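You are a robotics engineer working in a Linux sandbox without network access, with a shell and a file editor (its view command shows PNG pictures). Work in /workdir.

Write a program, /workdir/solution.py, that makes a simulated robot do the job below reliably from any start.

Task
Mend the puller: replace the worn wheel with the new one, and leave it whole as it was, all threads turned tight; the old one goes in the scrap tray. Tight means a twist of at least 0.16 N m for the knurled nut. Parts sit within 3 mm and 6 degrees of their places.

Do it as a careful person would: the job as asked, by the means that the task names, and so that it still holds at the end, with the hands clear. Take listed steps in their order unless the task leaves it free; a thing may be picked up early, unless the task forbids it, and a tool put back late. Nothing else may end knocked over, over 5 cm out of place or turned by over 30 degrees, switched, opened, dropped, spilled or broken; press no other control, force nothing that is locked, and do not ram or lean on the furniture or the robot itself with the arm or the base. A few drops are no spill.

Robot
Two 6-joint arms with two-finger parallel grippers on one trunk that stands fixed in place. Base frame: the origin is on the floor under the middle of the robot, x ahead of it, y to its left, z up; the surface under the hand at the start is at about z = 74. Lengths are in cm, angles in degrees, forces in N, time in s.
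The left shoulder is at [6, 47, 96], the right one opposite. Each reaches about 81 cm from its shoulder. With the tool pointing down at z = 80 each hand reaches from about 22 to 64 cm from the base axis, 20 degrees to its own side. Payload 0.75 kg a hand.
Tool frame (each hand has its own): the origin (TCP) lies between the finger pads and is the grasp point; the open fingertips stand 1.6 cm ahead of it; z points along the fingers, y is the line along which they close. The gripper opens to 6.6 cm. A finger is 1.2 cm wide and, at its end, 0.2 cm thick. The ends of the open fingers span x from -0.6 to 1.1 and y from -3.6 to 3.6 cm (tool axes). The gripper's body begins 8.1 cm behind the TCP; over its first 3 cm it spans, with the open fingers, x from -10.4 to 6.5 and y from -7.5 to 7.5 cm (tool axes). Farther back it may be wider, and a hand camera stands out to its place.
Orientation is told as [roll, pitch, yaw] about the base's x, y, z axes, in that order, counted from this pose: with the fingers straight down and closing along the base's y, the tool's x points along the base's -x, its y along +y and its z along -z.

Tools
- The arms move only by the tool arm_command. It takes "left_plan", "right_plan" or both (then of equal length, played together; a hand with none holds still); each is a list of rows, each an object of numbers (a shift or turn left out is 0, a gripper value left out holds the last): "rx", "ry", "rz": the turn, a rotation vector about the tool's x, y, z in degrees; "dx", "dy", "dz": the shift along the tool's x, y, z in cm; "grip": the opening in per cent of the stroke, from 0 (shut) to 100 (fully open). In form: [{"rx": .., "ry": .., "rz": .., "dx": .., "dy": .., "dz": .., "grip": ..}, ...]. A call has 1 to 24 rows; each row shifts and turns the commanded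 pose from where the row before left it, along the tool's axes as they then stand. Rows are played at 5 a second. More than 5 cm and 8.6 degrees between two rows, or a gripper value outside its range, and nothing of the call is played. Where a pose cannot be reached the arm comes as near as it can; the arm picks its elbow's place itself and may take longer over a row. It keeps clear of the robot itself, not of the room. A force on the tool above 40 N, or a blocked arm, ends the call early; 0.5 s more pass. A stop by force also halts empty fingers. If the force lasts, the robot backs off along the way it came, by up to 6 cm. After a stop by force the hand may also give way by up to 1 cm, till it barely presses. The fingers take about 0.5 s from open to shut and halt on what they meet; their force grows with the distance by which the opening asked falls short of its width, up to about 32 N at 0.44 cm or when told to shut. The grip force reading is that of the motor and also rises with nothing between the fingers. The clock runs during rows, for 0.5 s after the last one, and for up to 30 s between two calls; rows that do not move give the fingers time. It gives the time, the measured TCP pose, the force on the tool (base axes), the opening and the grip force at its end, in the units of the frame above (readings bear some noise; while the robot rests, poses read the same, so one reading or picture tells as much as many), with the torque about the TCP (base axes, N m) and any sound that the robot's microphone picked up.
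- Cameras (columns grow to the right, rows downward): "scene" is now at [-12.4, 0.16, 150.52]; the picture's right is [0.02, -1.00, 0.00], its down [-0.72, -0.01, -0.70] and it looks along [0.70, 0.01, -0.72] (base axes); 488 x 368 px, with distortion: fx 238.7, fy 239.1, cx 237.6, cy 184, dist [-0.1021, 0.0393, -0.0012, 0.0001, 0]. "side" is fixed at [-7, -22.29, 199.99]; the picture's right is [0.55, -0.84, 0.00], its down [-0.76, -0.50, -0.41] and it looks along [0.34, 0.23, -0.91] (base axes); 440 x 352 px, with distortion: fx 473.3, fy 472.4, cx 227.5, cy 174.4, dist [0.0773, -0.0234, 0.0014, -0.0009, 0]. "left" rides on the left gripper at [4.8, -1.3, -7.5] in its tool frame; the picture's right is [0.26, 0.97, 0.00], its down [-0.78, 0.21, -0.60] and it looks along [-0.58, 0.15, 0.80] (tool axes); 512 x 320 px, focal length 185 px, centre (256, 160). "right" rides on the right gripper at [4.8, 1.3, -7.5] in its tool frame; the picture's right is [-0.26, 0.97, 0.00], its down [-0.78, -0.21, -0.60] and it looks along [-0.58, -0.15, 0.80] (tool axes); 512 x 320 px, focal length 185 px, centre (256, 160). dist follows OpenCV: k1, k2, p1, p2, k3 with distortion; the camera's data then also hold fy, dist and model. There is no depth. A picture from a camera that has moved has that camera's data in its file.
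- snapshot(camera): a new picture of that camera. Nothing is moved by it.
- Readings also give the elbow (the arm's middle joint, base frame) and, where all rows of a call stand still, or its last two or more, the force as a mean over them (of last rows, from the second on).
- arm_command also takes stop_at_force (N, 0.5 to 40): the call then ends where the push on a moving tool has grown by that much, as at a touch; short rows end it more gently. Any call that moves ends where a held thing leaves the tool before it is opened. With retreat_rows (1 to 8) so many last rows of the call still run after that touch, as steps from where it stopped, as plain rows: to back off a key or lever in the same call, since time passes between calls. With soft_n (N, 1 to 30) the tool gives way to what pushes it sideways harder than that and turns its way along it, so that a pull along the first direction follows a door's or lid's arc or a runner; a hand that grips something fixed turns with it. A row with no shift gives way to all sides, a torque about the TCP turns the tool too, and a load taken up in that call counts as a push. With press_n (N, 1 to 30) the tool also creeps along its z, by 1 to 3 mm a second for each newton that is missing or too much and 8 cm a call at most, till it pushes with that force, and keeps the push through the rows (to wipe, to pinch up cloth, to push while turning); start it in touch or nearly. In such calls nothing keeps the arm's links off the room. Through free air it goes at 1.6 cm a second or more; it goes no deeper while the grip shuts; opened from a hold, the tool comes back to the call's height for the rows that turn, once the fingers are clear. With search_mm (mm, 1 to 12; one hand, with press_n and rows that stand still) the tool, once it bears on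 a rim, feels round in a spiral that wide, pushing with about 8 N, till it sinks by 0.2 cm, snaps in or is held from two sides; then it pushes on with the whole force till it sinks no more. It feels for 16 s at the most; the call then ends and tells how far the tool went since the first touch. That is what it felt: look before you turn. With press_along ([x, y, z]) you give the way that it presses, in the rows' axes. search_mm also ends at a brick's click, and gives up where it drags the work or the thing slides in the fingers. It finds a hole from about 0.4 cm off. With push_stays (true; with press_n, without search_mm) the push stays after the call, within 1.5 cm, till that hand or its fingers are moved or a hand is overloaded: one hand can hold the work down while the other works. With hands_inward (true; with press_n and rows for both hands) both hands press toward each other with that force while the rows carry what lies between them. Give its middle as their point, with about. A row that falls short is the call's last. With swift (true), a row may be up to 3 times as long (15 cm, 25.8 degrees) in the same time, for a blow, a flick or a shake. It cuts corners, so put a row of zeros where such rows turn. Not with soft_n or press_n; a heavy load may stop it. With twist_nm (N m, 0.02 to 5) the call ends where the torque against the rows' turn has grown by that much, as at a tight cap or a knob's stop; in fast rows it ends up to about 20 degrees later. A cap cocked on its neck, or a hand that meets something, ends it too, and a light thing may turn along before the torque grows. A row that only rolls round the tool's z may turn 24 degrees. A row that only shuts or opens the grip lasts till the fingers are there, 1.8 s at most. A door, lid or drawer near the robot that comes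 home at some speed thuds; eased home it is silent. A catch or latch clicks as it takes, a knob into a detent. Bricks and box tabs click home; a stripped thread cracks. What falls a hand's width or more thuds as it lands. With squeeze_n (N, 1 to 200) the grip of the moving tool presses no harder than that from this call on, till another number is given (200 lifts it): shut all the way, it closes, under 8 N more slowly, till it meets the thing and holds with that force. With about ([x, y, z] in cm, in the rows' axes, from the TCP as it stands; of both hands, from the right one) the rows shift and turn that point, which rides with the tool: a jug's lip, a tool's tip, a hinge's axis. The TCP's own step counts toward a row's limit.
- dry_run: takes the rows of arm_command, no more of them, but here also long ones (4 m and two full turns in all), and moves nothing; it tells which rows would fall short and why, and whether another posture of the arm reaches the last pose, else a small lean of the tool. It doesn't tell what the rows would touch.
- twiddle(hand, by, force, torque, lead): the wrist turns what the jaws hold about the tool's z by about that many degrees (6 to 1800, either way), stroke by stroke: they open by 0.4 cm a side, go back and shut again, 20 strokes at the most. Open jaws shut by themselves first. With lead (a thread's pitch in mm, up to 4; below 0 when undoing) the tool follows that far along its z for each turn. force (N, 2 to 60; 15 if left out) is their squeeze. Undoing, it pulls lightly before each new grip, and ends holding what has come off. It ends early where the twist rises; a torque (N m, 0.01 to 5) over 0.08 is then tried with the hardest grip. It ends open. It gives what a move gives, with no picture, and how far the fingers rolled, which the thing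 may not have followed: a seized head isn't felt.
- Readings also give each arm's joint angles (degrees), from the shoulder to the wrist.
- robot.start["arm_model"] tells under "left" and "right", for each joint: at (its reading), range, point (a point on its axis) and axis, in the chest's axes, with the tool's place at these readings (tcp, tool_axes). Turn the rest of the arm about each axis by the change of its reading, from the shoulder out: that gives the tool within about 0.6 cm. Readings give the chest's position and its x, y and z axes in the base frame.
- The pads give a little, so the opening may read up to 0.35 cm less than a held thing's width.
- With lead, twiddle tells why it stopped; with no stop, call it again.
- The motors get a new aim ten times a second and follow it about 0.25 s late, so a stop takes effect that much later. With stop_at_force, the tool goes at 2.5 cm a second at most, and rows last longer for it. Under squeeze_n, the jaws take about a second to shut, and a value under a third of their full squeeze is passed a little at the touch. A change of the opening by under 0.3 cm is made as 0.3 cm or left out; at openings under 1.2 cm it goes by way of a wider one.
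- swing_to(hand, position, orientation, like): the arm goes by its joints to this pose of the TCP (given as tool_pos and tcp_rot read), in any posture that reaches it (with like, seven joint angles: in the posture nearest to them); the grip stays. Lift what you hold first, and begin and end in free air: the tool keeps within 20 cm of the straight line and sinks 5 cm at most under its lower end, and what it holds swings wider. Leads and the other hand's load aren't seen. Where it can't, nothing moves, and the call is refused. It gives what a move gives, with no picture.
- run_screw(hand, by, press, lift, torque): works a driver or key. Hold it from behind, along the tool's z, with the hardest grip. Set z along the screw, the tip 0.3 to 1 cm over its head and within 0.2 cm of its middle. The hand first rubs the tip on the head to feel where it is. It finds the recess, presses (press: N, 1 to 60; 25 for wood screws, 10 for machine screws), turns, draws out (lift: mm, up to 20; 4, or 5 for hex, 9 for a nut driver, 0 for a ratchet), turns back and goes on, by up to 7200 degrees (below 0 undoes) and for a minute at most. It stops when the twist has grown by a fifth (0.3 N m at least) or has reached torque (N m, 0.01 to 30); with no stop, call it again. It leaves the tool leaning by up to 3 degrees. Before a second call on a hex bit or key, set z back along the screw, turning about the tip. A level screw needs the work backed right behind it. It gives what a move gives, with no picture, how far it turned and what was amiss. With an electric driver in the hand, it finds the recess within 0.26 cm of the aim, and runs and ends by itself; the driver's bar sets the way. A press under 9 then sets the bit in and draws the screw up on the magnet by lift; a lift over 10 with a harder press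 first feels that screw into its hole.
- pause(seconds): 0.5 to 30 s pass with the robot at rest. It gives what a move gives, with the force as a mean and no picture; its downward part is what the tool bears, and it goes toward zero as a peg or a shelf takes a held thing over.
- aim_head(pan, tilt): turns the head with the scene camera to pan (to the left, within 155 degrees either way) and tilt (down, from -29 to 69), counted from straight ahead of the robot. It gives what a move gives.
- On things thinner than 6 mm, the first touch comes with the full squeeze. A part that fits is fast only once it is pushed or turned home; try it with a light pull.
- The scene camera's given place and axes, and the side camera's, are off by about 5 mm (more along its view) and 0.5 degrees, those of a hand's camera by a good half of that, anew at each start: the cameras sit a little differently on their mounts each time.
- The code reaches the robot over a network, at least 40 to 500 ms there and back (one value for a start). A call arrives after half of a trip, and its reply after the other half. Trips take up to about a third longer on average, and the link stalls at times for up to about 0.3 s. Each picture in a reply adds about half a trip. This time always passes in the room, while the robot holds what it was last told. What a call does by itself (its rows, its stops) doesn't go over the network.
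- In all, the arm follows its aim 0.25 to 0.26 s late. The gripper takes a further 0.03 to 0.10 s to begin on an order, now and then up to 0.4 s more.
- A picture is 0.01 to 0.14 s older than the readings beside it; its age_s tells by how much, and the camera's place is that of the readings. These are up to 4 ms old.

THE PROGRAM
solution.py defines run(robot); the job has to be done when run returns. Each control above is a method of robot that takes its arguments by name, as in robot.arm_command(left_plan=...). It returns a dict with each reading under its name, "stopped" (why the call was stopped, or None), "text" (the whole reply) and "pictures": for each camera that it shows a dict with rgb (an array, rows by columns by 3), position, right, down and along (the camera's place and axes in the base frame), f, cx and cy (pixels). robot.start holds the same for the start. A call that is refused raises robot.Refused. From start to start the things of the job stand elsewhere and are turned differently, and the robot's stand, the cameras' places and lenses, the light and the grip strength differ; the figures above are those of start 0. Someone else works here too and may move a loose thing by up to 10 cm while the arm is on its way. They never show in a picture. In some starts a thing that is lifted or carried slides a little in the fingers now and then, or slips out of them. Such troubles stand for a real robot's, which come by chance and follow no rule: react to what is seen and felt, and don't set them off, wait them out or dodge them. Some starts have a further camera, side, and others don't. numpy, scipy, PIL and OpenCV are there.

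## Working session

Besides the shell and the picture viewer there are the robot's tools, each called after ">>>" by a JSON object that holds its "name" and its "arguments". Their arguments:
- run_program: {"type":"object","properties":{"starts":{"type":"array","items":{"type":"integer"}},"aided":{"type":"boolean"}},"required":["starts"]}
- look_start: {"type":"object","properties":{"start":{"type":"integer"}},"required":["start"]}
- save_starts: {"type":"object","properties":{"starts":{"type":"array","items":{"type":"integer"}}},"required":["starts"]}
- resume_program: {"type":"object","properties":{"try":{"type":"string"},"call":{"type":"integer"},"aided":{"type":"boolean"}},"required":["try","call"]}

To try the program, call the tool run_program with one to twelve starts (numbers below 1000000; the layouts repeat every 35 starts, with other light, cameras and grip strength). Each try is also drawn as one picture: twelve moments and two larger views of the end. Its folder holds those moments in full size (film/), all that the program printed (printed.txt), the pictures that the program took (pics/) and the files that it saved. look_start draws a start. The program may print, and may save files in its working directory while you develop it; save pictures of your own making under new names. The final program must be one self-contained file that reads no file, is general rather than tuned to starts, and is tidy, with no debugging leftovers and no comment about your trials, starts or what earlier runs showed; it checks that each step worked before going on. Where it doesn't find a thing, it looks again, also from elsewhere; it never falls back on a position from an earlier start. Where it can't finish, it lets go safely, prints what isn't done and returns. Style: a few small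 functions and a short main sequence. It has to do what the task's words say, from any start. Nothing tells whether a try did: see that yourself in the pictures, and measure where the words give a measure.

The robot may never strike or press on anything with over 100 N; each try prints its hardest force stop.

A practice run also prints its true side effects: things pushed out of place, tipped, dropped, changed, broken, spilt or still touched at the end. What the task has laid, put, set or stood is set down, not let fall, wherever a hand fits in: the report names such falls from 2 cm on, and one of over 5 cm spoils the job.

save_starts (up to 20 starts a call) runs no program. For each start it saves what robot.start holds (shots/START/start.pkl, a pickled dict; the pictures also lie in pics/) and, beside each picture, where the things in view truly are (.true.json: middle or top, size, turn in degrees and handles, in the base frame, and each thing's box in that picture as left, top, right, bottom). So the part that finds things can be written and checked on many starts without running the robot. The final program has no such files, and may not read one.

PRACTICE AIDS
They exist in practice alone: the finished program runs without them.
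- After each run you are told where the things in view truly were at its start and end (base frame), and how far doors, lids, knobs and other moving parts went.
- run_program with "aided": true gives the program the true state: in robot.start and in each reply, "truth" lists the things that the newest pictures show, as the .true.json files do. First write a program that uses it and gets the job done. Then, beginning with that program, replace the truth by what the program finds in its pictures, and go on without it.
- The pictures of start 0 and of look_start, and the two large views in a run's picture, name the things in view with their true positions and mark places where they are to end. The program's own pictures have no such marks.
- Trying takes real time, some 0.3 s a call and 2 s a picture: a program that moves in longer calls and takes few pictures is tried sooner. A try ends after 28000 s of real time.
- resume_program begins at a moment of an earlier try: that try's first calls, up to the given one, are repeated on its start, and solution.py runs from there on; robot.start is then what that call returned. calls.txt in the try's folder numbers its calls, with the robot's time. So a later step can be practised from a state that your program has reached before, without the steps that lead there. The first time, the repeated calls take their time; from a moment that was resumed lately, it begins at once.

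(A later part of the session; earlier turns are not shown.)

```bash
cd /workdir; sed -n 1,480p solution.py
```

```text
"""Mend the puller: take its stack apart, scrap the worn wheel, rebuild it with the new one, tighten the nut.

Lengths are in cm and angles in degrees. Poses are 4 x 4 matrices in the base frame.
"""
from collections import namedtuple

import cv2
import numpy as np
from numpy.linalg import inv, norm
from scipy import ndimage
from scipy.spatial.transform import Rotation

# ---------------------------------------------------------------- the things and the hand

TABLE = 74.0
UP = np.array([0.0, 0.0, 1.0])
DOWN = np.diag([-1.0, 1.0, -1.0])

# Colours, as ranges of log(red / green), log(blue / green) and log(green) counted from the bench's wood.
WOOD_TONE = (0.2, -0.32, 5.08)
COLOURS = {
    'wood': ((-0.09, 0.11), (-0.13, 0.11), (-0.55, 0.3)),
    'plate': ((-0.5, -0.17), (0.28, 0.7), (-1.1, -0.1)),
    'yellow': ((-0.3, -0.03), (-2.0, -0.12), (0.0, 1.0)),
    'red': ((0.5, 1.6), (-0.05, 0.5), (-2.0, -0.3)),
    'orange': ((0.08, 0.9), (-2.0, -0.1), (-0.9, 0.3)),
    'brown': ((0.08, 0.4), (-0.3, 0.12), (-1.4, -0.15)),
    'brass': ((-0.15, 0.3), (-1.5, -0.14), (-1.2, 0.5)),
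    'steel': ((-0.3, 0.0), (0.08, 0.45), (-0.9, 0.8)),
    'graphite': ((-0.25, 0.08), (0.02, 0.4), (-2.2, -0.4)),
    'dark': ((-1.0, 1.0), (-1.0, 1.0), (-3.0, -0.5)),
    'black': ((-0.4, 0.5), (-0.3, 0.5), (-3.0, -1.0)),
}
# Changes of RGB across an edge whose two sides are known.
ONTO_PLATE, ONTO_LABEL, ONTO_HUB, ANY = (-90, -48, 13), (145, 118, -58), (0, 90, 160), (0, 0, 0)

# body and collars: (from, to, radius); rings: (height, radius, change); face: (radius, colour) on the top.
Shape = namedtuple('Shape', 'height body rings face collars', defaults=[()])
HUB_RINGS = [(2.2, 1.87, ONTO_HUB), (2.25, 1.15, ANY)]
WHEEL = Shape(2.2, (0.12, 2.1, 2.77), HUB_RINGS, [(2.35, 'orange'), (1.5, 'steel'), (0.4, 'dark')])
SHAPES = {
    'new wheel': WHEEL,
    'wheel': WHEEL,
    'worn wheel': Shape(2.2, (0.1, 2.06, 2.74), HUB_RINGS, [(2.35, 'brown'), (1.5, 'steel'), (0.4, 'dark')]),
    'sleeve': Shape(2.4, (0.14, 2.31, 1.57), [(2.4, 1.14, ANY)], [(1.35, 'brass'), (0.5, 'dark')]),
    'pulley': Shape(2.1, (0.1, 2.08, 2.21), [], [(1.85, 'graphite'), (1.35, 'graphite'), (0.4, 'dark')]),
    'nut': Shape(2.0, (0.66, 1.95, 1.81), [(2.0, 0.61, ANY), (0, 0.61, ANY)],
                 [(1.4, 'steel'), (1.0, 'steel'), (0.2, 'dark')], [(0, 0.66, 1.32)]),
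}
SEATS = [3.4, 5.6, 8.0, 10.2, 12.3]
SHAFT = [(0.8, 1.0, 3.28), (1.0, 3.4, 2.0), (3.4, 11.91, 0.98), (11.91, 13.8, 0.6)]
TIP, THREAD_START, PITCH = 14.05, 13.4, 0.175
TRAY_FLOOR = 0.4
TRAVEL = TABLE + 19.5

STROKE, REACH = 6.59, 59.3
GENTLE, FIRM = 9, 200
SWEEP, TIGHT = 310, 0.3
PAD, WRIST = np.array([0.0, 0.0, 1.0]), np.array([0.0, 0.0, -20.0])
# The hand as balls (x, y, z, radius) in the tool frame, with the room that it sweeps when it is drawn back.
HAND = np.array([(x, s * y, z, r) for s in (-1, 1) for x, y, z, r in (
    (0.2, 3.6, 1.2, 0.6), (0, 4.3, -1.2, 1.4), (0, 5, -4.5, 2.6), (0, 5, -9.5, 3.6), (0, 5, -14, 3.2), (0, 5, -18, 3))]
    + [(0, 0, -9.5, 3.6), (-7.5, 0, -11.5, 3.8), (4.8, 0, -8.5, 2.3), (4.8, 0, -15, 2.3), (0, 0, -20, 4.5)])
# The robot's own stand, with the room that the arms keep round it.
STAND = np.array([(x, y, TABLE + z) for x, z in ((13.5, 14), (14.5, 6), (16.5, 2.5)) for y in range(-60, 61, 2)])


class Setback(Exception):
    """A step went wrong, and may be tried again."""


class Stuck(Exception):
    """The job cannot go on."""


# ---------------------------------------------------------------- geometry

def turn(degrees):
    return Rotation.from_rotvec(np.asarray(degrees, float), degrees=True).as_matrix()


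def rotvec(T):
    return Rotation.from_matrix(T[:3, :3]).as_rotvec(degrees=True)


def axes_of(columns):
    return Rotation.from_matrix(np.array(columns, float).T).as_matrix()


def tool_axes(roll_pitch_yaw):
    return Rotation.from_euler('xyz', roll_pitch_yaw, degrees=True).as_matrix() @ DOWN


def frame(place=(0, 0, 0), axes=np.eye(3)):
    T = np.eye(4)
    T[:3, :3], T[:3, 3] = axes, place
    return T


def apply(T, points):
    return np.asarray(points, float) @ T[:3, :3].T + T[:3, 3]


def nudged(T, x):
    return T @ frame(x[:3], turn(x[3:6]))


def raised(T, by):
    return frame(by * UP) @ T


def backed(T, by):
    return T @ frame(-by * UP)


def rolled(T, by):
    return T @ frame(axes=turn(by * UP))


def way(A, B):
    """The shift and the turn from pose A to pose B, in base axes."""
    return np.r_[B[:3, 3] - A[:3, 3], rotvec(B @ inv(A))]


def rows_between(A, B):
    """The rows of arm_command that lead from pose A to pose B."""
    shift, spin = (inv(A) @ B)[:3, 3], rotvec(inv(A) @ B)
    n = int(max(np.ceil(norm(shift) / 4.8), np.ceil(norm(spin) / 8.4), 1))
    return [dict(zip(('dx', 'dy', 'dz', 'rx', 'ry', 'rz'), (np.r_[shift, spin] / n).tolist()))] * n


def ring(radius, z, n=12):
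    a = np.arange(n) * 2 * np.pi / n
    return np.c_[radius * np.cos(a), radius * np.sin(a), np.full(n, z)]


def square(half, z, n=5):
    s = np.linspace(-half, half, n, endpoint=False)
    side = np.c_[s, np.full(n, -half), np.full(n, z)]
    return np.vstack([side @ turn(a * UP).T for a in (0, 90, 180, 270)])


def grid(centre, reach, step):
    s = np.arange(-reach, reach + step / 2, step)
    x, y = np.meshgrid(s, s, indexing='ij')
    return np.stack([x, y, 0 * x], -1) + centre


def outline(name, margin=0.0):
    shape = SHAPES[name]
    return np.vstack([ring(radius + margin, z, 24) for *ends, radius in (shape.body, *shape.collars) for z in ends])


def middle(name, pose):
    return apply(pose, np.mean(SHAPES[name].body[:2]) * UP)


def postures(name, foot, on_side):
    """The poses in which a part can rest on a point, on its side or on a face; only the nut's two faces differ."""
    if on_side:
        lying = frame(SHAPES[name].body[2] * UP, turn((0, -90, 0))) @ frame(-middle(name, frame()))
        return [rolled(frame(foot), a) @ lying for a in range(0, 360, 20)]
    return [frame(foot)] + [frame(foot + SHAPES[name].height * UP, DOWN)] * (name == 'nut')


# ---------------------------------------------------------------- pictures

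class Picture:
    def __init__(self, data):
        self.rgb = np.asarray(data['rgb'], np.float32)
        self.pose = frame(data['position'], axes_of([data['right'], data['down'], data['along']]))
        self.focus = np.array([data['f'], data.get('fy', data['f'])])
        self.centre = np.array([data['cx'], data['cy']]) - 0.5
        self.dist = data.get('dist')
        self.hidden = np.ones(self.rgb.shape[:2], np.uint8)
        self.hidden[2:-2, 2:-2] = 0
        red, green, blue = np.log(self.rgb + 12).transpose(2, 0, 1)
        tones, wood = np.dstack([red - green, blue - green, green]), WOOD_TONE
        uv = self.project(apply(inv(self.pose), grid((42, 0, TABLE), 32, 0.5)[28:100]))
        samples = self.pick(tones, uv[self.shows(uv)])
        for width in (1.8, 1.4, 1, 1):
            near = samples[(abs(samples - wood) < width * np.array([0.08, 0.07, 0.4])).all(-1)]
            wood = np.median(near, 0) if len(near) > 100 else wood
        self.tones = tones - wood

    def project(self, points):
        """The pixels of points given in the camera's frame."""
        xy = points[..., :2] / np.maximum(points[..., 2:], 0.3)
        if self.dist is not None:
            k1, k2, p1, p2, k3 = self.dist
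            x, y = np.clip(xy[..., 0], -2, 2), np.clip(xy[..., 1], -2, 2)
            r2 = x * x + y * y
            k = 1 + k1 * r2 + k2 * r2 ** 2 + k3 * r2 ** 3
            xy = np.stack([x * k + 2 * p1 * x * y + p2 * (r2 + 2 * x * x),
                           y * k + p1 * (r2 + 2 * y * y) + 2 * p2 * x * y], -1)
        return self.centre + self.focus * xy

    @staticmethod
    def sample(image, uv):
        return cv2.remap(image, uv.astype(np.float32), None, cv2.INTER_LINEAR, borderMode=cv2.BORDER_REPLICATE)

    @staticmethod
    def pick(image, uv):
        x, y = np.moveaxis(np.clip(np.rint(uv), 0, (image.shape[1] - 1, image.shape[0] - 1)).astype(int), -1, 0)
        return image[y, x]

    def shows(self, uv):
        return self.pick(self.hidden, uv) == 0

    def hide(self, points):
        hull = cv2.convexHull(np.rint(np.clip(self.project(points), -3000, 3000)).astype(np.int32))
        cv2.fillConvexPoly(self.hidden, hull, 1)
        cv2.polylines(self.hidden, [hull], True, 1, 4)

    def has(self, colours, points):
        """For points in the base frame: where the picture shows one of these colours, and where it shows anything."""
        uv = self.project(apply(inv(self.pose), points))
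        low, high = np.array([COLOURS[name] for name in colours.split()]).transpose(2, 0, 1)
        tones, seen = self.pick(self.tones, uv)[..., None, :], self.shows(uv)
        return ((tones > low) & (tones < high)).all(-1).any(-1) & seen, seen

    def share(self, colours, points):
        hits, seen = self.has(colours, points)
        return (hits.mean(-1) + 0.03) / (seen.mean(-1) + 0.1)


def match(picture, swatches, places, yaws=(0,)):
    """The pose, among these places and yaws, where a thing's coloured swatches fit best, and how well (0 to 1)."""
    places, best = places.reshape(-1, 1, 3), (None, -1)
    for yaw in yaws:
        axes = turn(yaw * UP)
        shares = [picture.share(colour, places + points @ axes.T) for colour, points in swatches]
        score = np.exp(np.log(np.maximum(shares, 0.02)).mean(0))
        if score.max() > best[1]:
            near = norm(places[:, 0] - places[score.argmax(), 0], axis=1) < 1.5
            best = frame(places[near & (score > 0.93 * score.max()), 0].mean(0), axes), score.max()
    return best


PULLER_SWATCHES = [('plate', np.array([(x, y, 0.8) for x in (-3.5, -1, 1.5, 4) for y in (-5, -4.2, 4.2, 5)])),
                   ('yellow', np.array([(-4.5, y, 0.8) for y in np.linspace(-2.7, 2.7, 7)])),
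                   ('wood', square(7.3, 0)), ('black', ring(0.8, 9.9, 6))]
TRAY_SWATCHES = [('red', np.vstack([square(4, TRAY_FLOOR), square(1.5, TRAY_FLOOR, 2)])),
                 ('red', square(5.3, 2.6, 8)), ('wood', square(7.2, 1.5, 8))]


def part_swatches(name, on_side):
    shape, radius = SHAPES[name], SHAPES[name].body[2]
    if on_side:
        return [(shape.face[0][1], ring(0.7, 1.6 * radius)), ('wood red plate', ring(radius + 1.5, radius))]
    return [(colour, ring(r, shape.height)) for r, colour in shape.face] + [('wood red plate', ring(radius + 1.5, 1))]


# ---------------------------------------------------------------- edge models: rows of point, direction, change

def segment(a, b, n, change=ANY, trim=0.06):
    a, b = np.array(a, float), np.array(b, float)
    points = a + (b - a) * np.linspace(trim, 1 - trim, n)[:, None]
    return np.c_[points, np.tile((b - a) / norm(b - a), (n, 1)), np.tile(change, (n, 1))]


def circle(z, radius, change=ANY):
    points = ring(radius, z, int(20 + 10 * radius))
    return np.c_[points, np.cross(UP, points) / radius, np.tile(change, (len(points), 1))]


def flanks(z0, z1, radius, eye):
    towards, aside = np.arctan2(eye[1], eye[0]), np.arccos(radius / max(norm(eye[:2]), radius))
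    feet = [radius * np.array([np.cos(a), np.sin(a), 0]) for a in (towards - aside, towards + aside)]
    return np.vstack([segment(foot + z0 * UP, foot + z1 * UP, 5, trim=0.15) for foot in feet])


def in_sight(edges, eye, cylinders, slack=0.03):
    """The edges that none of these upright cylinders hides from the eye."""
    points, ray = edges[:, :3], eye - edges[:, :3] + 1e-9
    nearest = -(points[:, :2] * ray[:, :2]).sum(1) / (ray[:, :2] ** 2).sum(1)
    hidden = np.zeros(len(points), bool)
    for z0, z1, radius in cylinders:
        ends = np.sort(np.c_[z0 + slack - points[:, 2], z1 - slack - points[:, 2]] / ray[:, 2:], axis=1)
        low, high = np.maximum(ends[:, 0], 0), np.minimum(ends[:, 1], 1)
        closest = points[:, :2] + np.clip(nearest, low, high)[:, None] * ray[:, :2]
        hidden |= (high > low) & (norm(closest, axis=1) < radius - slack)
    return edges[~hidden]


def part_edges(name, eye, z=0.0):
    shape = SHAPES[name]
    solid = np.add([shape.body, *shape.collars], (z, z, 0))
    edges = [circle(z + height, r, change) for height, r, change in shape.rings]
    for z0, z1, radius in solid:
        edges += [circle(z0, radius), circle(z1, radius), flanks(z0, z1, radius, eye)]
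    return in_sight(np.vstack(edges), eye, solid)


def plate_edges(eye):
    edges, corners = [], np.array([(-6, -6), (6, -6), (6, 6), (-6, 6)])
    for a, b in zip(corners, np.roll(corners, -1, 0)):
        z = 0 if (a + b) @ eye[:2] > 72 else 0.8
        edges.append(segment((*a, z), (*b, z), 24, ONTO_PLATE))
    label = np.array([(-5.14, -3.17, 0.8), (-3.89, -3.17, 0.8), (-3.89, 3.17, 0.8), (-5.14, 3.17, 0.8)])
    for a, b, n in zip(label, np.roll(label, -1, 0), (3, 14, 3, 14)):
        edges.append(segment(a, b, n, ONTO_LABEL, 0.8 / n))
    return np.vstack(edges)


def puller_edges(stack, eye):
    solid = SHAFT + [np.add(SHAPES[name].body, (z, z, 0)) for name, z in stack.items()]
    edges = [circle(1.0, 3.28)] + [part_edges(name, eye, z) for name, z in stack.items()]
    if 'nut' not in stack:
        edges += [circle(11.91, 0.98), circle(TIP, 0.5), flanks(12.3, 13.8, 0.6, eye)]
    return np.vstack([in_sight(plate_edges(eye), eye, solid, -0.15), in_sight(np.vstack(edges), eye, solid)])


def finger_edges(width):
    edges = []
    for s in (-1, 1):
        near, far = (np.array([x, s * (width / 2 + 0.073), 1.82]) for x in (0.8, -0.255))
        change = np.full(3, -60.0 * s)
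        edges += [segment(near + (0.436, 0.76 * s, -2), near, 12, change, 0.1), segment(near, far, 5, change, 0.2),
                  segment(far, far + (-1.208, 0.288 * s, -4), 14, change, 0.1)]
    return np.vstack(edges)


def finger_hulls(width):
    tip = ((0.8, 0.07, 1.82), (-0.26, 0.07, 1.82), (-2.2, 0.4, -5), (2, 2.2, -3.8), (2, 0.3, -5), (0, 3, -5))
    root = ((2.6, 0.8, -3.9), (2.6, 3.2, -3.9), (2.6, 3.2, -6), (-2.5, 0.4, -5), (-2.5, 0.4, -7.5), (2.6, 0.4, -6),
            (2, 0.5, -3.4))
    return [[(x, s * (width / 2 + y), z) for x, y, z in hull] for s in (-1, 1) for hull in (tip, root)]


# ---------------------------------------------------------------- fitting edge models to pictures

def traced(picture, T, edges):
    uv = picture.project(apply(T, edges[:, :3]))
    along = picture.project(apply(T, edges[:, :3] + 0.01 * edges[:, 3:6])) - uv
    along /= np.maximum(norm(along, axis=1), 1e-9)[:, None]
    return uv, along, np.c_[along[:, 1], -along[:, 0]]


def contrast(gradient, changes):
    size = norm(changes, axis=-1)
    signed = (gradient * changes).sum(-1) / np.maximum(size, 1)
    return np.where(size > 0, np.maximum(signed, 0), norm(gradient, axis=-1))


def coarse_offsets(picture, T, edges, reach):
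    """How far each edge has to go when the whole model is shifted and scaled onto the picture."""
    uv, _, across = traced(picture, T, edges)
    soft, best = cv2.GaussianBlur(picture.rgb, (0, 0), 1.5), (-1, uv)
    for scale in (0.92, 0.96, 1.0, 1.04, 1.08):
        at = uv.mean(0) + scale * (uv - uv.mean(0)) + grid(0, reach, 1.5)[..., :2].reshape(-1, 1, 2)
        gradient = (picture.sample(soft, at + 1.5 * across) - picture.sample(soft, at - 1.5 * across)) / 3
        score = (np.sqrt(np.minimum(contrast(gradient, edges[:, 6:]), 15)) * picture.shows(at)).sum(1)
        if score.max() > best[0]:
            best = score.max(), at[score.argmax()]
    return ((best[1] - uv) * across).sum(1), 0.3 * picture.shows(best[1])


def fine_offsets(picture, T, edges, reach):
    """How far each edge lies from the nearest strong edge of the picture, and the weight of that."""
    uv, along, across = traced(picture, T, edges)
    steps = np.arange(-reach - 1.5, reach + 1.6, 0.5)
    at = uv[:, None] + across[:, None] * steps[:, None]
    profile = sum(picture.sample(picture.rgb, at + k * along[:, None]) for k in (-1, 0, 1)) / 3
    g = contrast(2 * ndimage.gaussian_filter1d(profile, 1.3, axis=1, order=1), edges[:, None, 6:])
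    peak = (g[:, 1:-1] >= g[:, :-2]) & (g[:, 1:-1] > g[:, 2:]) & (abs(steps[1:-1]) <= reach)
    i, k = np.arange(len(g)), np.argmax(peak * g[:, 1:-1] * np.exp(-0.5 * (steps[1:-1] / reach) ** 2), axis=1)
    a, b, c = g[i, k], g[i, k + 1], g[i, k + 2]
    offset = np.clip(steps[k + 1] + 0.25 * (a - c) / np.minimum(a - 2 * b + c, -1e-6), -reach - 1, reach + 1)
    return offset, np.clip((b - 3) / 10, 0, 1) * peak[i, k] * picture.shows(uv)


def fit(picture, placed, model, doubt, search=0, x=0):
    """Find the correction x, of covariance doubt, with which placed(x) lays the model's edges on the picture.

    Gives x, its new covariance and the share of the edges in view that were met.
    """
    x, hold = x + np.zeros(len(doubt)), inv(doubt)
    for reach in [0] * bool(search) + [5, 3.5, 2.5, 1.5, 1.5]:
        T = placed(x)
        edges = model(inv(T)[:3, 3])
        if len(edges) < 20:
            return x, doubt, 0.0
        uv, _, across = traced(picture, T, edges)
        offset, weight = fine_offsets(picture, T, edges, reach) if reach else coarse_offsets(picture, T, edges, search)
        moved = np.array([picture.project(apply(placed(x + 0.01 * e), edges[:, :3])) for e in np.eye(len(x))])
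        J, step = ((moved - uv) * across).sum(-1).T / 0.01, np.zeros(len(x))
        for _ in range(5):
            miss = offset - J @ step
            w = weight / (1 + (miss / (0.35 * (reach or 100))) ** 2) ** 2 / 0.8 ** 2
            H = J.T @ (J * w[:, None]) + hold
            step = np.linalg.solve(H, J.T @ (w * offset) - hold @ x)
        x = x + step
    return x, inv(H), ((weight > 0.2) & (abs(miss) < 1)).sum() / max(picture.shows(uv).sum(), min(0.5 * len(uv), 70))


def fit_puller(picture, placed, stack, doubt, search):
    """As fit, for the puller; where that fits poorly, it begins again with the plate alone, from other guesses."""
    def whole(eye):
        return puller_edges(stack, eye)

    def plate(eye):
        edges = whole(eye)
        return edges[edges[:, 2] < 0.9]
    best = fit(picture, placed, whole, doubt, search)
    for guess in np.linspace(0, 1.2, 8)[:, None] * np.random.default_rng(0).multivariate_normal(0 * doubt[0], doubt, 8):
        if best[2] > 0.82:
            break
        x, _, _ = fit(picture, placed, plate, doubt, search + 8, guess)
        best = max(best, *(fit(picture, placed, whole, doubt, reach, x) for reach in (0, 8)), key=lambda f: f[2])
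    return best


def fit_part(picture, name, pose, spreads, reach):
    """A part's pose in a picture, from a guess that is off by about these spreads, and the share of edges met."""
    def placed(x):
        return inv(picture.pose) @ nudged(pose, x) @ np.diag([1 + x[6] / 100] * 2 + [1, 1])
    doubt = np.diag(np.square([*spreads, 0.01, 1.5]))
    search = reach * picture.focus[0] / norm(way(picture.pose, pose)[:3])
    x, _, share = fit(picture, placed, lambda eye: part_edges(name, eye), doubt, search)
    return nudged(pose, x), share


def fit_resting(picture, name, pose):
    """As fit_part, for a part that rests on its side or on a face, flat or propped up on something."""
    if abs(pose[2, 2]) < 0.5:
        return fit_part(picture, name, pose, (0.1, 0.5, 0.5, 10, 0.5), 1.3)
    flat, share = fit_part(picture, name, pose, (0.5, 0.5, 0.1, 0.5, 0.5), 1.3)
    propped, better = fit_part(picture, name, raised(pose, 0.3), (0.5, 0.5, 0.3, 12, 12), 1.3)
    return (propped, better - 0.1) if better - 0.1 > share else (flat, share)


def fit_posture(picture, name, foot, on_side=False):
    """As fit_resting, in whichever posture fits best.

    An upturned nut shows the upright one's edges too, but not the other way round, so a close call means upturned.
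    """
    fits = [fit_resting(picture, name, pose) for pose in postures(name, foot, on_side)]
    return max(fits, key=lambda found: found[1] + 0.1 * (found[0][2, 2] < -0.5))


# ---------------------------------------------------------------- an arm

class Arm:
    """An arm whose true pose is its read pose plus errors (joint offsets, a shift) learnt from its camera."""

    PLAY = np.array([0.12, 0.52, 0.36, 0.12, 0.18, 0.12])
    DOUBT = np.diag(np.square([1.5, 1, 1.5, 2, 2, 4, 1.5, 1.5, 0.7]))

    def __init__(self, robot, side):
        self.robot, self.side, self.sign = robot, side, 1 if side == 'left' else -1
        model = robot.start['arm_model'][side]
        chest = frame(robot.start['chest position'], np.array(robot.start['chest axes']).T)
        self.used = [i for i, axis in enumerate(model['axis']) if norm(axis) > 0.5]
        self.q0 = np.array(model['at'])[self.used]
        self.points = apply(chest, np.array(model['point'])[self.used])
        self.axes = np.array(model['axis'])[self.used] @ chest[:3, :3].T
        self.axes /= norm(self.axes, axis=1)[:, None]
        self.home = chest @ frame(model['tcp'], axes_of(model['tool_axes']))
        s = self.sign
        self.mount = frame((4.83, -1.275 * s, -7.44), axes_of(
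            [(0.2598 * s, 0.9657, 0.0029 * s), (-0.7746, 0.2101 * s, -0.5966), (-0.5767, 0.1528 * s, 0.8026)]))
        self.error, self.doubt = np.zeros(9), self.DOUBT
        self.slack, self.calibrated = np.zeros(6), False
        self.held, self.load, self.askew, self.fumbles = None, None, False, 0
        self.lean, self.troubles = 0, []
        self.note(robot.start)
        self.q_seen = self.q

    @property
    def shoulder(self):
        return self.points[1] + self.error[6:]

    def forward(self, q):
        T, points, axes = np.eye(4), [], []
        for point, axis, R in zip(self.points, self.axes, turn(self.axes * (q - self.q0)[:, None])):
            points.append(apply(T, point))
            axes.append(T[:3, :3] @ axis)
            T = T @ frame(point - R @ point, R)
        T = T @ self.home
```

```bash
cd /workdir; sed -n 480,900p solution.py
```

```text
        T = T @ self.home
        return T, np.c_[np.radians(np.cross(axes, T[:3, 3] - np.array(points))), axes].T

    def solve(self, goal, q):
        for _ in range(20):
            T, J = self.forward(q)
            miss = way(T, goal)
            if abs(miss).max() < 2e-3:
                break
            q = q + np.clip(np.linalg.solve(J.T @ J + 1e-5 * np.eye(6), J.T @ miss), -10, 10)
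        return q

    def note(self, reply):
        def read(what):
            return np.array(reply[f'{self.side}_{what}'])
        self.q = self.solve(frame(read('tool_pos'), tool_axes(read('tcp_rot'))), read('joint angles')[self.used])
        self.width, self.force, self.torque = float(read('width')), read('ft_force'), read('torque')

    def roll_angle(self, q):
        """How far the last joint has turned the hand about the tool's z."""
        return q[5] * np.sign(self.axes[5] @ self.home[:3, 2])

    def pose(self, change=0):
        error = self.error + change
        return frame(error[6:]) @ self.forward(self.q + error[:6])[0]

    def aimed(self, place, lean=0, swing=0):
        """The tool at a place, its fingers leaning away from the shoulder and its camera on the near side."""
        dx, dy = place[:2] - self.shoulder[:2]
        return frame(place, tool_axes([0, -lean, np.degrees(np.arctan2(dy, dx)) + swing]))

    def span(self, pose):
        return norm(apply(pose, WRIST) - self.shoulder)

    def within_reach(self, pose):
        """The pose, leaned as far as is needed to bring the wrist within the arm's reach."""
        axis = np.cross(apply(pose, WRIST) - pose[:3, 3], self.shoulder - pose[:3, 3])
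        poses = (frame(pose[:3, 3], turn(a * axis / norm(axis)) @ pose[:3, :3]) for a in np.arange(0, 40, 0.5))
        return next((T for T in poses if self.span(T) < REACH + 0.2), pose)

    def send(self, rows, **options):
        """Play rows; tells whether all were played."""
        for k in range(0, len(rows), 24):
            reply = self.robot.arm_command(**{self.side + '_plan': rows[k:k + 24]}, **options)
            self.note(reply)
            if self.held and self.width < 2 * SHAPES[self.held].body[2] - 0.8:
                name, self.held = self.held, None
                raise Setback(f'the {name} slipped out of the fingers')
            if reply['stopped'] or 'out of reach' in reply['text']:
                self.slack = np.zeros(6)
                return False
        return True

    def move(self, *goals, step=2.5, allowance=1.0, **options):
        """Go straight through these poses, aiming each joint beyond its goal by what its friction holds back."""
        start, q, slack, rows = self.pose(), self.q, self.slack, []
        aim = q + slack
        for goal in map(self.within_reach, goals):
            leg = way(start, goal)
            n = int(max(np.ceil(norm(leg[:3]) / step), np.ceil(norm(leg[3:]) / 6), 1))
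            for f in np.arange(1, n + 1) / n:
                via = frame(start[:3, 3] + f * leg[:3] - self.error[6:], turn(f * leg[3:]) @ start[:3, :3])
                change = self.solve(via, q + self.error[:6]) - self.error[:6] - q
                q, slack = q + change, np.clip(slack + 10 * self.PLAY * change, -self.PLAY, self.PLAY)
                last, aim = aim, q + self.slack + allowance * (slack - self.slack)
                rows += rows_between(self.forward(last)[0], self.forward(aim)[0])
            start = goal
        before = self.q
        if not self.send(rows + [{'dx': 0.0}], **options):
            return False
        self.slack = np.where(abs(self.q - before) > 0.25, slack, np.clip(aim - self.q, -self.PLAY, self.PLAY))
        return True

    def go(self, *goals, **options):
        if not self.move(*goals, **options):
            raise Setback(f'the {self.side} arm was held up on its way')

    def settle(self, goal):
        """Go slowly to a pose; while the hand rests too far off it, aim again with less allowance for friction."""
        for allowance in (1, 0.85, 0.5, 0.35, 0.35, 0.35):
            self.go(goal, step=0.5, allowance=allowance)
            if abs(way(self.pose(), goal)[:3]).max() < 0.28:
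                break

    def relax(self):
        """Take back most of the allowance for friction, so that the hand does not push at what it grips."""
        before, self.slack = self.slack, 0.3 * self.slack
        self.send(rows_between(self.forward(self.q + before)[0], self.forward(self.q + self.slack)[0]))

    def travel(self, goal):
        """Go to a pose by way of a height that clears the shaft."""
        ends = [raised(T, max(TRAVEL - T[2, 3], 0)) for T in (self.pose(), goal)]
        if abs(self.solve(goal, self.q)[5]) > 170:
            ends.insert(1, rolled(ends[0], -self.roll_angle(self.q)))
        self.go(*ends, goal, step=3.5)

    def rest(self):
        here = self.pose()
        self.go(raised(here, max(TRAVEL - here[2, 3], 0)), self.aimed(here[:3, 3] * (1, 1, 0) + (0, 0, TABLE + 27), 35),
                self.aimed(np.array([28, 33 * self.sign, TABLE + 36]), 25), step=4)

    def grip(self, opening, squeeze=FIRM):
        self.send([{'grip': min(100 * opening / STROKE, 100.0)}, {'dx': 0.0}], squeeze_n=squeeze)

    def roll_to(self, angle, step=23.0, **options):
        """Turn the hand about its own axis, following the thread; tells whether it got there."""
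        by = angle - self.roll_angle(self.q)
        n = int(abs(by) / step) + 1
        return self.send([{'rz': by / n, 'dz': PITCH * by / 360 / n}] * n + [{'dx': 0.0}], **options)

    def push(self, force, rows, roll=0):
        """Creep along the fingers, or back with a force below 0, up to that force."""
        self.send([{'rz': roll / rows}] * rows, press_n=abs(force), press_along=[0, 0, 1 if force > 0 else -1])
        self.slack = np.zeros(6)

    def snapshot(self):
        picture = Picture(self.robot.snapshot(camera=self.side)['pictures'][self.side])
        picture.pose = self.pose() @ self.mount
        return picture

    def look(self):
        """A picture with the fingers and the load masked; measures on the way how the load sits in the hand."""
        picture, hulls = self.snapshot(), finger_hulls(self.width)
        if self.held:
            kept, share = fit_part(picture, self.held, self.pose() @ self.load, (0.15, 0.15, 0.05, 1, 1), 0.5)
            slid, better = fit_part(picture, self.held, self.pose() @ self.load, (0.4, 0.4, 0.4, 6, 6), 1.2)
            self.askew = max(share, better) < 0.53
            if not self.askew:
                self.load = inv(self.pose()) @ (slid if better > share + 0.035 else kept)
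            hulls.append(apply(self.load, outline(self.held, 0.1)))
        for hull in hulls:
            picture.hide(apply(inv(self.mount), hull))
        return picture

    def find_camera(self):
        """Measure from the open fingers' edges how the camera sits on the hand; tells whether that worked."""
        def placed(x):
            return inv(nudged(self.mount, x))
        doubt = np.diag(np.square([0.3, 0.3, 0.4, 0.25, 0.25, 0.25]))
        x, _, share = fit(self.snapshot(), placed, lambda eye: finger_edges(self.width), doubt, 18)
        if share > 0.8:
            self.mount = nudged(self.mount, x)
        return share > 0.8

    def sight(self, bench, search=8):
        """Correct the arm's errors from a picture of the puller; gives the picture, or None if it did not fit."""
        picture = self.look()
        doubt = self.doubt + np.diag(np.square(np.r_[0.06 + 0.02 * abs(self.q - self.q_seen), [0.04] * 3]))
        x, doubt, share = fit_puller(picture, lambda x: inv(self.pose(x) @ self.mount) @ bench.puller,
                                     dict(zip(bench.stack, SEATS[:4] + [bench.nut_height])), doubt, search)
        if share < 0.64:
            self.doubt = self.doubt + 0.1 * self.DOUBT
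            return None
        self.error, self.doubt, self.q_seen = self.error + x, doubt, self.q
        picture.pose = self.pose() @ self.mount
        return picture


# ---------------------------------------------------------------- the bench

class Bench:
    """Where everything is: the puller and its stack, the tray, the loose parts, the free wood and the obstacles."""

    def __init__(self, robot):
        self.robot, self.loose, self.working, self.nut_height = robot, {}, None, SEATS[4]
        self.arms = [Arm(robot, 'left'), Arm(robot, 'right')]
        self.stack = ['worn wheel', 'sleeve', 'wheel', 'pulley', 'nut']
        for picture in self.views():
            if self.survey(picture):
                return
        raise Stuck('the puller, the tray or the new wheel is not to be seen')

    def snapshot(self):
        return Picture(self.robot.snapshot(camera='scene')['pictures']['scene'])

    def views(self):
        yield self.snapshot()
        for pan, tilt in ((0, 55), (25, 52), (-25, 52)):
            self.robot.aim_head(pan=pan, tilt=tilt)
            yield self.snapshot()

    def survey(self, picture):
        area = grid((45, 0, TABLE), 54, 1)[25:85]
        rough, _ = match(picture, PULLER_SWATCHES, area, range(-90, 91, 15))
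        yaws = rotvec(rough)[2] + np.arange(-12, 13, 2)
        rough, score = match(picture, PULLER_SWATCHES, grid(rough[:3, 3], 2, 0.25), yaws)
        x, _, _ = fit(picture, lambda x: inv(picture.pose) @ nudged(rough, x), plate_edges,
                      np.diag(np.square([0.5, 0.5, 0.01, 0.01, 0.01, 5])))
        self.puller = nudged(rough, x)
        self.axis = self.puller[:3, 3]
        self.tray = self.spot_tray(picture, self.axis, 36)
        spare = self.spot_part(picture, 'new wheel', self.axis, 36)
        if score < 0.5 or self.tray is None or spare is None:
            return False
        self.loose['new wheel'] = spare
        near_side = (picture.pose[:3, 3] - self.axis) * (1, 1, 0)
        treads = [self.axis + 2.7 * near_side / norm(near_side) + ring(0.4, SEATS[k] + 1) for k in (0, 2)]
        if np.argmax(picture.share('brown', np.array(treads))) == 1:
            self.stack[0], self.stack[2] = self.stack[2], self.stack[0]
        self.chart(picture)
        return True

    @staticmethod
    def spot_tray(picture, near, reach):
        rough, _ = match(picture, TRAY_SWATCHES, grid(near, reach, 1), range(0, 90, 15))
        pose, score = match(picture, TRAY_SWATCHES, grid(rough[:3, 3], 2, 0.25), range(0, 90, 5))
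        return pose if score > 0.5 else None

    def tray_off(self, picture, place):
        """How far from a place a picture shows the tray."""
        tray = self.spot_tray(picture, place, 12)
        return np.inf if tray is None else norm((tray[:3, 3] - place)[:2])

    def spot_part(self, picture, name, near, reach, rejected=(), on_side=False):
        """Where a loose part stands, or lies on its side, by its colours; or None."""
        places = grid((*near[:2], TABLE), reach, 0.4).reshape(-1, 3)
        taken = [place for other, place in self.loose.items() if other != name] + [self.axis, *rejected]
        places = places[norm(places[:, None] - taken, axis=2).min(1) > SHAPES[name].body[2] + 0.4]
        pose, score = match(picture, part_swatches(name, on_side), places) if len(places) else (None, 0)
        return pose[:3, 3] if score > 0.35 else None

    def chart(self, picture):
        """Map the free wood; whatever else covers the bench and is not known counts as a tall obstacle."""
        cells = grid(self.axis, 45, 0.5)
        wood = ndimage.binary_opening(ndimage.binary_closing(picture.has('wood', cells)[0]), iterations=2)
        patches, _ = ndimage.label(wood)
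        sizes = np.bincount(patches[wood])
        bench, large = patches == sizes.argmax(), wood & (sizes[patches] > 200)
        for corners in (apply(self.puller, np.vstack([square(7.2, 0), ring(3, TIP + 1)])),
                        apply(self.tray, np.vstack([square(7.2, 0), square(7.2, 3)])),
                        self.loose['new wheel'] + np.vstack([ring(4, 0), ring(4, 2.2)])):
            picture.hide(apply(inv(picture.pose), corners))
        seen = picture.has('wood', cells)[1] & (cells[..., 0] > 24)
        depth, side, _ = apply(inv(self.puller), cells).transpose(2, 0, 1)
        on_top = (depth > depth[bench].min() + 2) & (side > side[large].min() + 3) & (side < side[large].max() - 3)
        other = ndimage.binary_opening(seen & on_top & ~wood, iterations=2)
        inside = 0.5 * ndimage.distance_transform_edt(other)
        self.tall = np.vstack([cells[(inside > a) & (inside <= a + 0.5)][::3] + z * UP for a, z in ((0, 5), (1, 18))])
        room = 0.5 * ndimage.distance_transform_edt(bench)[::3, ::3]
        self.spots, self.room = cells[::3, ::3][room > 3.4], room[room > 3.4]

    def in_tray(self, place):
        return abs(apply(inv(self.tray), place)[:2]).max() < 4.5

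    def ground(self, place):
        """The point of the bench, the tray's floor or the puller's plate that lies under a place."""
        on_plate = abs(apply(inv(self.puller), place)[:2]).max() < 5.5
        return np.r_[place[:2], TABLE + 0.8 * on_plate + TRAY_FLOOR * self.in_tray(place)]

    def seat(self, level):
        return self.axis + SEATS[level] * UP

    def columns(self, but, shaft):
        """The obstacles as upright columns (x, y, top, radius), without one part, and maybe without the shaft."""
        groups = [(self.tall, 0.3), (STAND, 3), (apply(self.puller, square(5.5, 0.8, 8)), 0.5),
                  (apply(self.tray, square(5.8, 3, 10)), 0.3)]
        groups += [([place + 2.4 * UP], SHAPES[name].body[2]) for name, place in self.loose.items() if name != but]
        groups += [([self.axis + (TIP + 0.3) * UP], 2.8)] * shaft
        return np.vstack([np.c_[points, np.full(len(points), radius)] for points, radius in groups])


# ---------------------------------------------------------------- choosing an arm and a grasp

Plan = namedtuple('Plan', 'cost arm lean swing foot end')


def grasp_pose(arm, foot, lean, swing):
    """The hand round a part that stands on foot, with the fingertips half a centimetre over that."""
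    axes, a = arm.aimed(foot, lean, swing)[:3, :3], np.radians(lean)
    return frame(foot + (0.5 + 0.82 * np.cos(a) + 0.6 * abs(np.sin(a))) * UP - axes @ PAD, axes)


def strain(arm, pose, columns):
    """A cost for a pose that stretches the arm, strains its wrist, is near an obstacle or has failed before."""
    if arm.span(pose) > REACH:
        return 1000
    wrist, span = apply(pose, WRIST) - arm.shoulder, arm.span(raised(pose, max(TRAVEL - pose[2, 3], 0)))
    pitch = np.arcsin(wrist[2] / norm(wrist)) - np.arccos(norm(wrist) / 60.6)
    forearm = np.r_[np.cos(pitch) * wrist[:2] / norm(wrist[:2]), np.sin(pitch)]
    hinge = np.cross(forearm, pose[:3, 2])
    bend, roll = np.degrees(np.arccos([forearm @ pose[:3, 2], hinge @ pose[:3, 1] / (norm(hinge) + 1e-9)]))
    posture = 0.4 * max(span - 56, 0) ** 2 + 0.03 * max(35 - bend, 0) ** 2 + 0.03 * max(roll - 125, 0) ** 2
    balls = np.vstack([np.c_[apply(pose, HAND[:, :3]), HAND[:, 3]], np.r_[arm.shoulder + wrist - 9 * forearm, 5.5]])
    aside = np.maximum(norm(balls[:, None, :2] - columns[:, :2], axis=2) - columns[:, 3], 0)
    gaps = np.hypot(aside, np.maximum(balls[:, None, 2] - columns[:, 2], 0)).min(1) - balls[:, 3]
    crowding = (2 * np.maximum(np.minimum(0.7 * balls[:, 3], 2.5) - gaps, 0) ** 2 + 30 * np.maximum(-gaps, 0)).sum()
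    failures = sum(norm(way(T, pose)[:3]) < 15 and norm(way(T, pose)[3:]) < 20 for T in arm.troubles)
    return posture + crowding + 3 * failures ** 3


def best_grasp(arm, bench, name, feet, lean):
    """The cheapest (cost, swing, foot, pose) for a part at one of these feet, which come with costs of their own."""
    on_shaft = norm(feet[0][0][:2] - bench.axis[:2]) < 1
    columns, options = bench.columns(name, not on_shaft), []
    for foot, extra in feet:
        for swing in range(-90, 91, 15) if len(feet) == 1 else (-40, 0, 40):
            pose = grasp_pose(arm, foot, lean, swing)
            palm_on_tip = on_shaft and apply(inv(pose), bench.axis + TIP * UP)[2] < -7.1
            cost = extra + strain(arm, pose, columns) + (swing / 45) ** 2 + 1000 * palm_on_tip
            options.append((cost, swing, foot, pose))
    return min(options, key=lambda option: option[0])


def nut_hand(bench):
    """The nut is turned by the nearer arm, with the least lean that its reach allows."""
    arm, foot = bench.arms[int(bench.axis[1] < 0)], bench.axis + THREAD_START * UP
    return arm, next((lean for lean in range(15) if arm.span(grasp_pose(arm, foot, lean, 0)) < REACH), 15)


def plan(bench, name, source, targets, hands, limit=500):
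    """The (arm, lean) that serves best at both ends of a part's way; None if none takes it up under the limit."""
    plans = []
    for arm, lean in hands:
        cost, swing = best_grasp(arm, bench, name, [(source, 0)], lean)[:2] if source is not None else (0, 0)
        if cost < limit:
            more, _, foot, end = best_grasp(arm, bench, name, targets, lean)
            cost += more + 3 * (arm is not bench.working) + (lean / 20) ** 2
            plans.append(Plan(cost, arm, lean, swing, foot, end))
    return min((option for option in plans if option.cost < 500), key=lambda option: option.cost, default=None)


def parking(bench, name):
    """Free spots on the bench, each with a cost: near the puller, with wood all round, apart from other parts."""
    others = [place for other, place in bench.loose.items() if other != name] + [bench.axis]
    apart = norm(bench.spots[:, None] - others, axis=2).min(1)
    away = norm(bench.spots - bench.axis, axis=1)
    cost = 0.2 * away + 1.5 * np.maximum(5.5 - bench.room, 0) ** 2 + np.maximum(9 - apart, 0) ** 2
    if name == 'nut':
        cost += np.maximum(norm((bench.spots - nut_hand(bench)[0].shoulder)[:, :2], axis=1) - 52, 0) ** 2
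    good = np.flatnonzero((apart > 6) & (away < 27))
    if len(good) < 2:
        raise Stuck(f'there is no room to lay the {name} down')
    return [(bench.spots[k], cost[k]) for k in good[np.argsort(cost[good])][:100:2]]


# ---------------------------------------------------------------- handling

def viewpoints(arm, place):
    """Poses from which the hand's camera sees a place from several sides."""
    lean = np.clip(3 * (norm((place - arm.shoulder)[:2]) - 57), 12, 35)
    for more, swing in ((0, 0), (3, 35), (3, -35), (8, 15), (8, -15), (15, 0)):
        yield arm.aimed(place + 8 * UP, lean + more, swing) @ frame((3, 0, -15.5))


def call_up(arm, bench):
    """Make this the working arm; the first time, it finds its camera and its errors from views of the puller."""
    if bench.working is not arm:
        (bench.working or bench.arms[arm.sign > 0]).rest()
        bench.working = arm
    if arm.calibrated:
        return
    camera_found, views = False, 0
    for tries, pose in enumerate(viewpoints(arm, bench.axis)):
        arm.travel(pose)
        camera_found = camera_found or arm.find_camera()
        views += bool((camera_found or tries > 2) and arm.sight(bench, 14 if views else 33))
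        if views == 3:
            break
    if not views:
        raise Stuck(f'the {arm.side} hand does not see the puller')
    arm.calibrated = True


def stand_off(pose):
    """The hand drawn back along its fingers till it clears the shaft."""
    return backed(pose, np.clip((TRAVEL - 2 - pose[2, 3]) / -pose[2, 2], 3, 16))


def carrying(arm, foot, planned):
    """The hand's pose, near the planned one, that holds the load upright on this foot."""
    axes = planned[:3, :3] @ arm.load[:3, :3]
    return frame(foot, turn(np.degrees(np.cross(axes[:, 2], UP))) @ axes) @ inv(arm.load)


def height_on_shaft(picture, bench, name, seat, above=0.0):
    """How high the foot of a part on the shaft is, or None if the picture does not show it on or over its seat.

    Fewer of its edges will do where its face shows a colour that the shaft does not have.
    """
    guess, (radius, colour) = frame(bench.axis + (seat + above) * UP), SHAPES[name].face[0]
    fits = [fit_part(picture, name, guess, (0.06, 0.06, 0.5, 1, 1), reach) for reach in (0, 0.7)]
    for pose, share in sorted(fits, key=lambda found: -found[1]):
        face = apply(pose, ring(radius, SHAPES[name].height, 24))
        coloured = colour != 'steel' and picture.share(colour, face) > 0.45
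        if share > (0.5 if coloured else 0.64) and pose[2, 3] - TABLE > seat - 0.45:
            return pose[2, 3] - TABLE
    return None


def check_seated(arm, bench):
    """Draw the open hand back and see that the stack's top part sits in its place."""
    name, seat = bench.stack[-1], SEATS[len(bench.stack) - 1]
    arm.go(stand_off(arm.pose()), stand_off(arm.pose()) @ frame((2.5, 0, 0)), step=1.5)
    picture = arm.sight(bench)
    height = picture and height_on_shaft(picture, bench, name, seat)
    if not height or height > seat + 0.45:
        raise Setback(f'the {name} is not seen in its place')


def locate(arm, bench, name, reach):
    """Find a loose part with the hand's camera near where it was last seen; tells whether it stands there upright."""
    picture, rejected = arm.look(), []
    for within in (2, reach, reach, reach):
        rough = bench.spot_part(picture, name, bench.loose[name], within, rejected)
        if rough is not None:
            pose, share = fit_posture(picture, name, bench.ground(rough))
            if share > (0.55 if within == 2 else 0.65):
                bench.loose[name] = bench.ground(pose[:3, 3])
                return pose[2, 2] > 0
            rejected += [rough] * (within > 2)
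    return False


def close_on(arm, name, pose, squeeze=FIRM):
    arm.grip(0, squeeze)
    if abs(arm.width + 0.1 - 2 * SHAPES[name].body[2]) > 0.35:
        raise Setback(f'the fingers did not close on the {name}')
    arm.held, arm.load, arm.askew, arm.fumbles = name, inv(arm.pose()) @ pose, False, 0
    arm.load[1, 3] -= middle(name, arm.load)[1]
```

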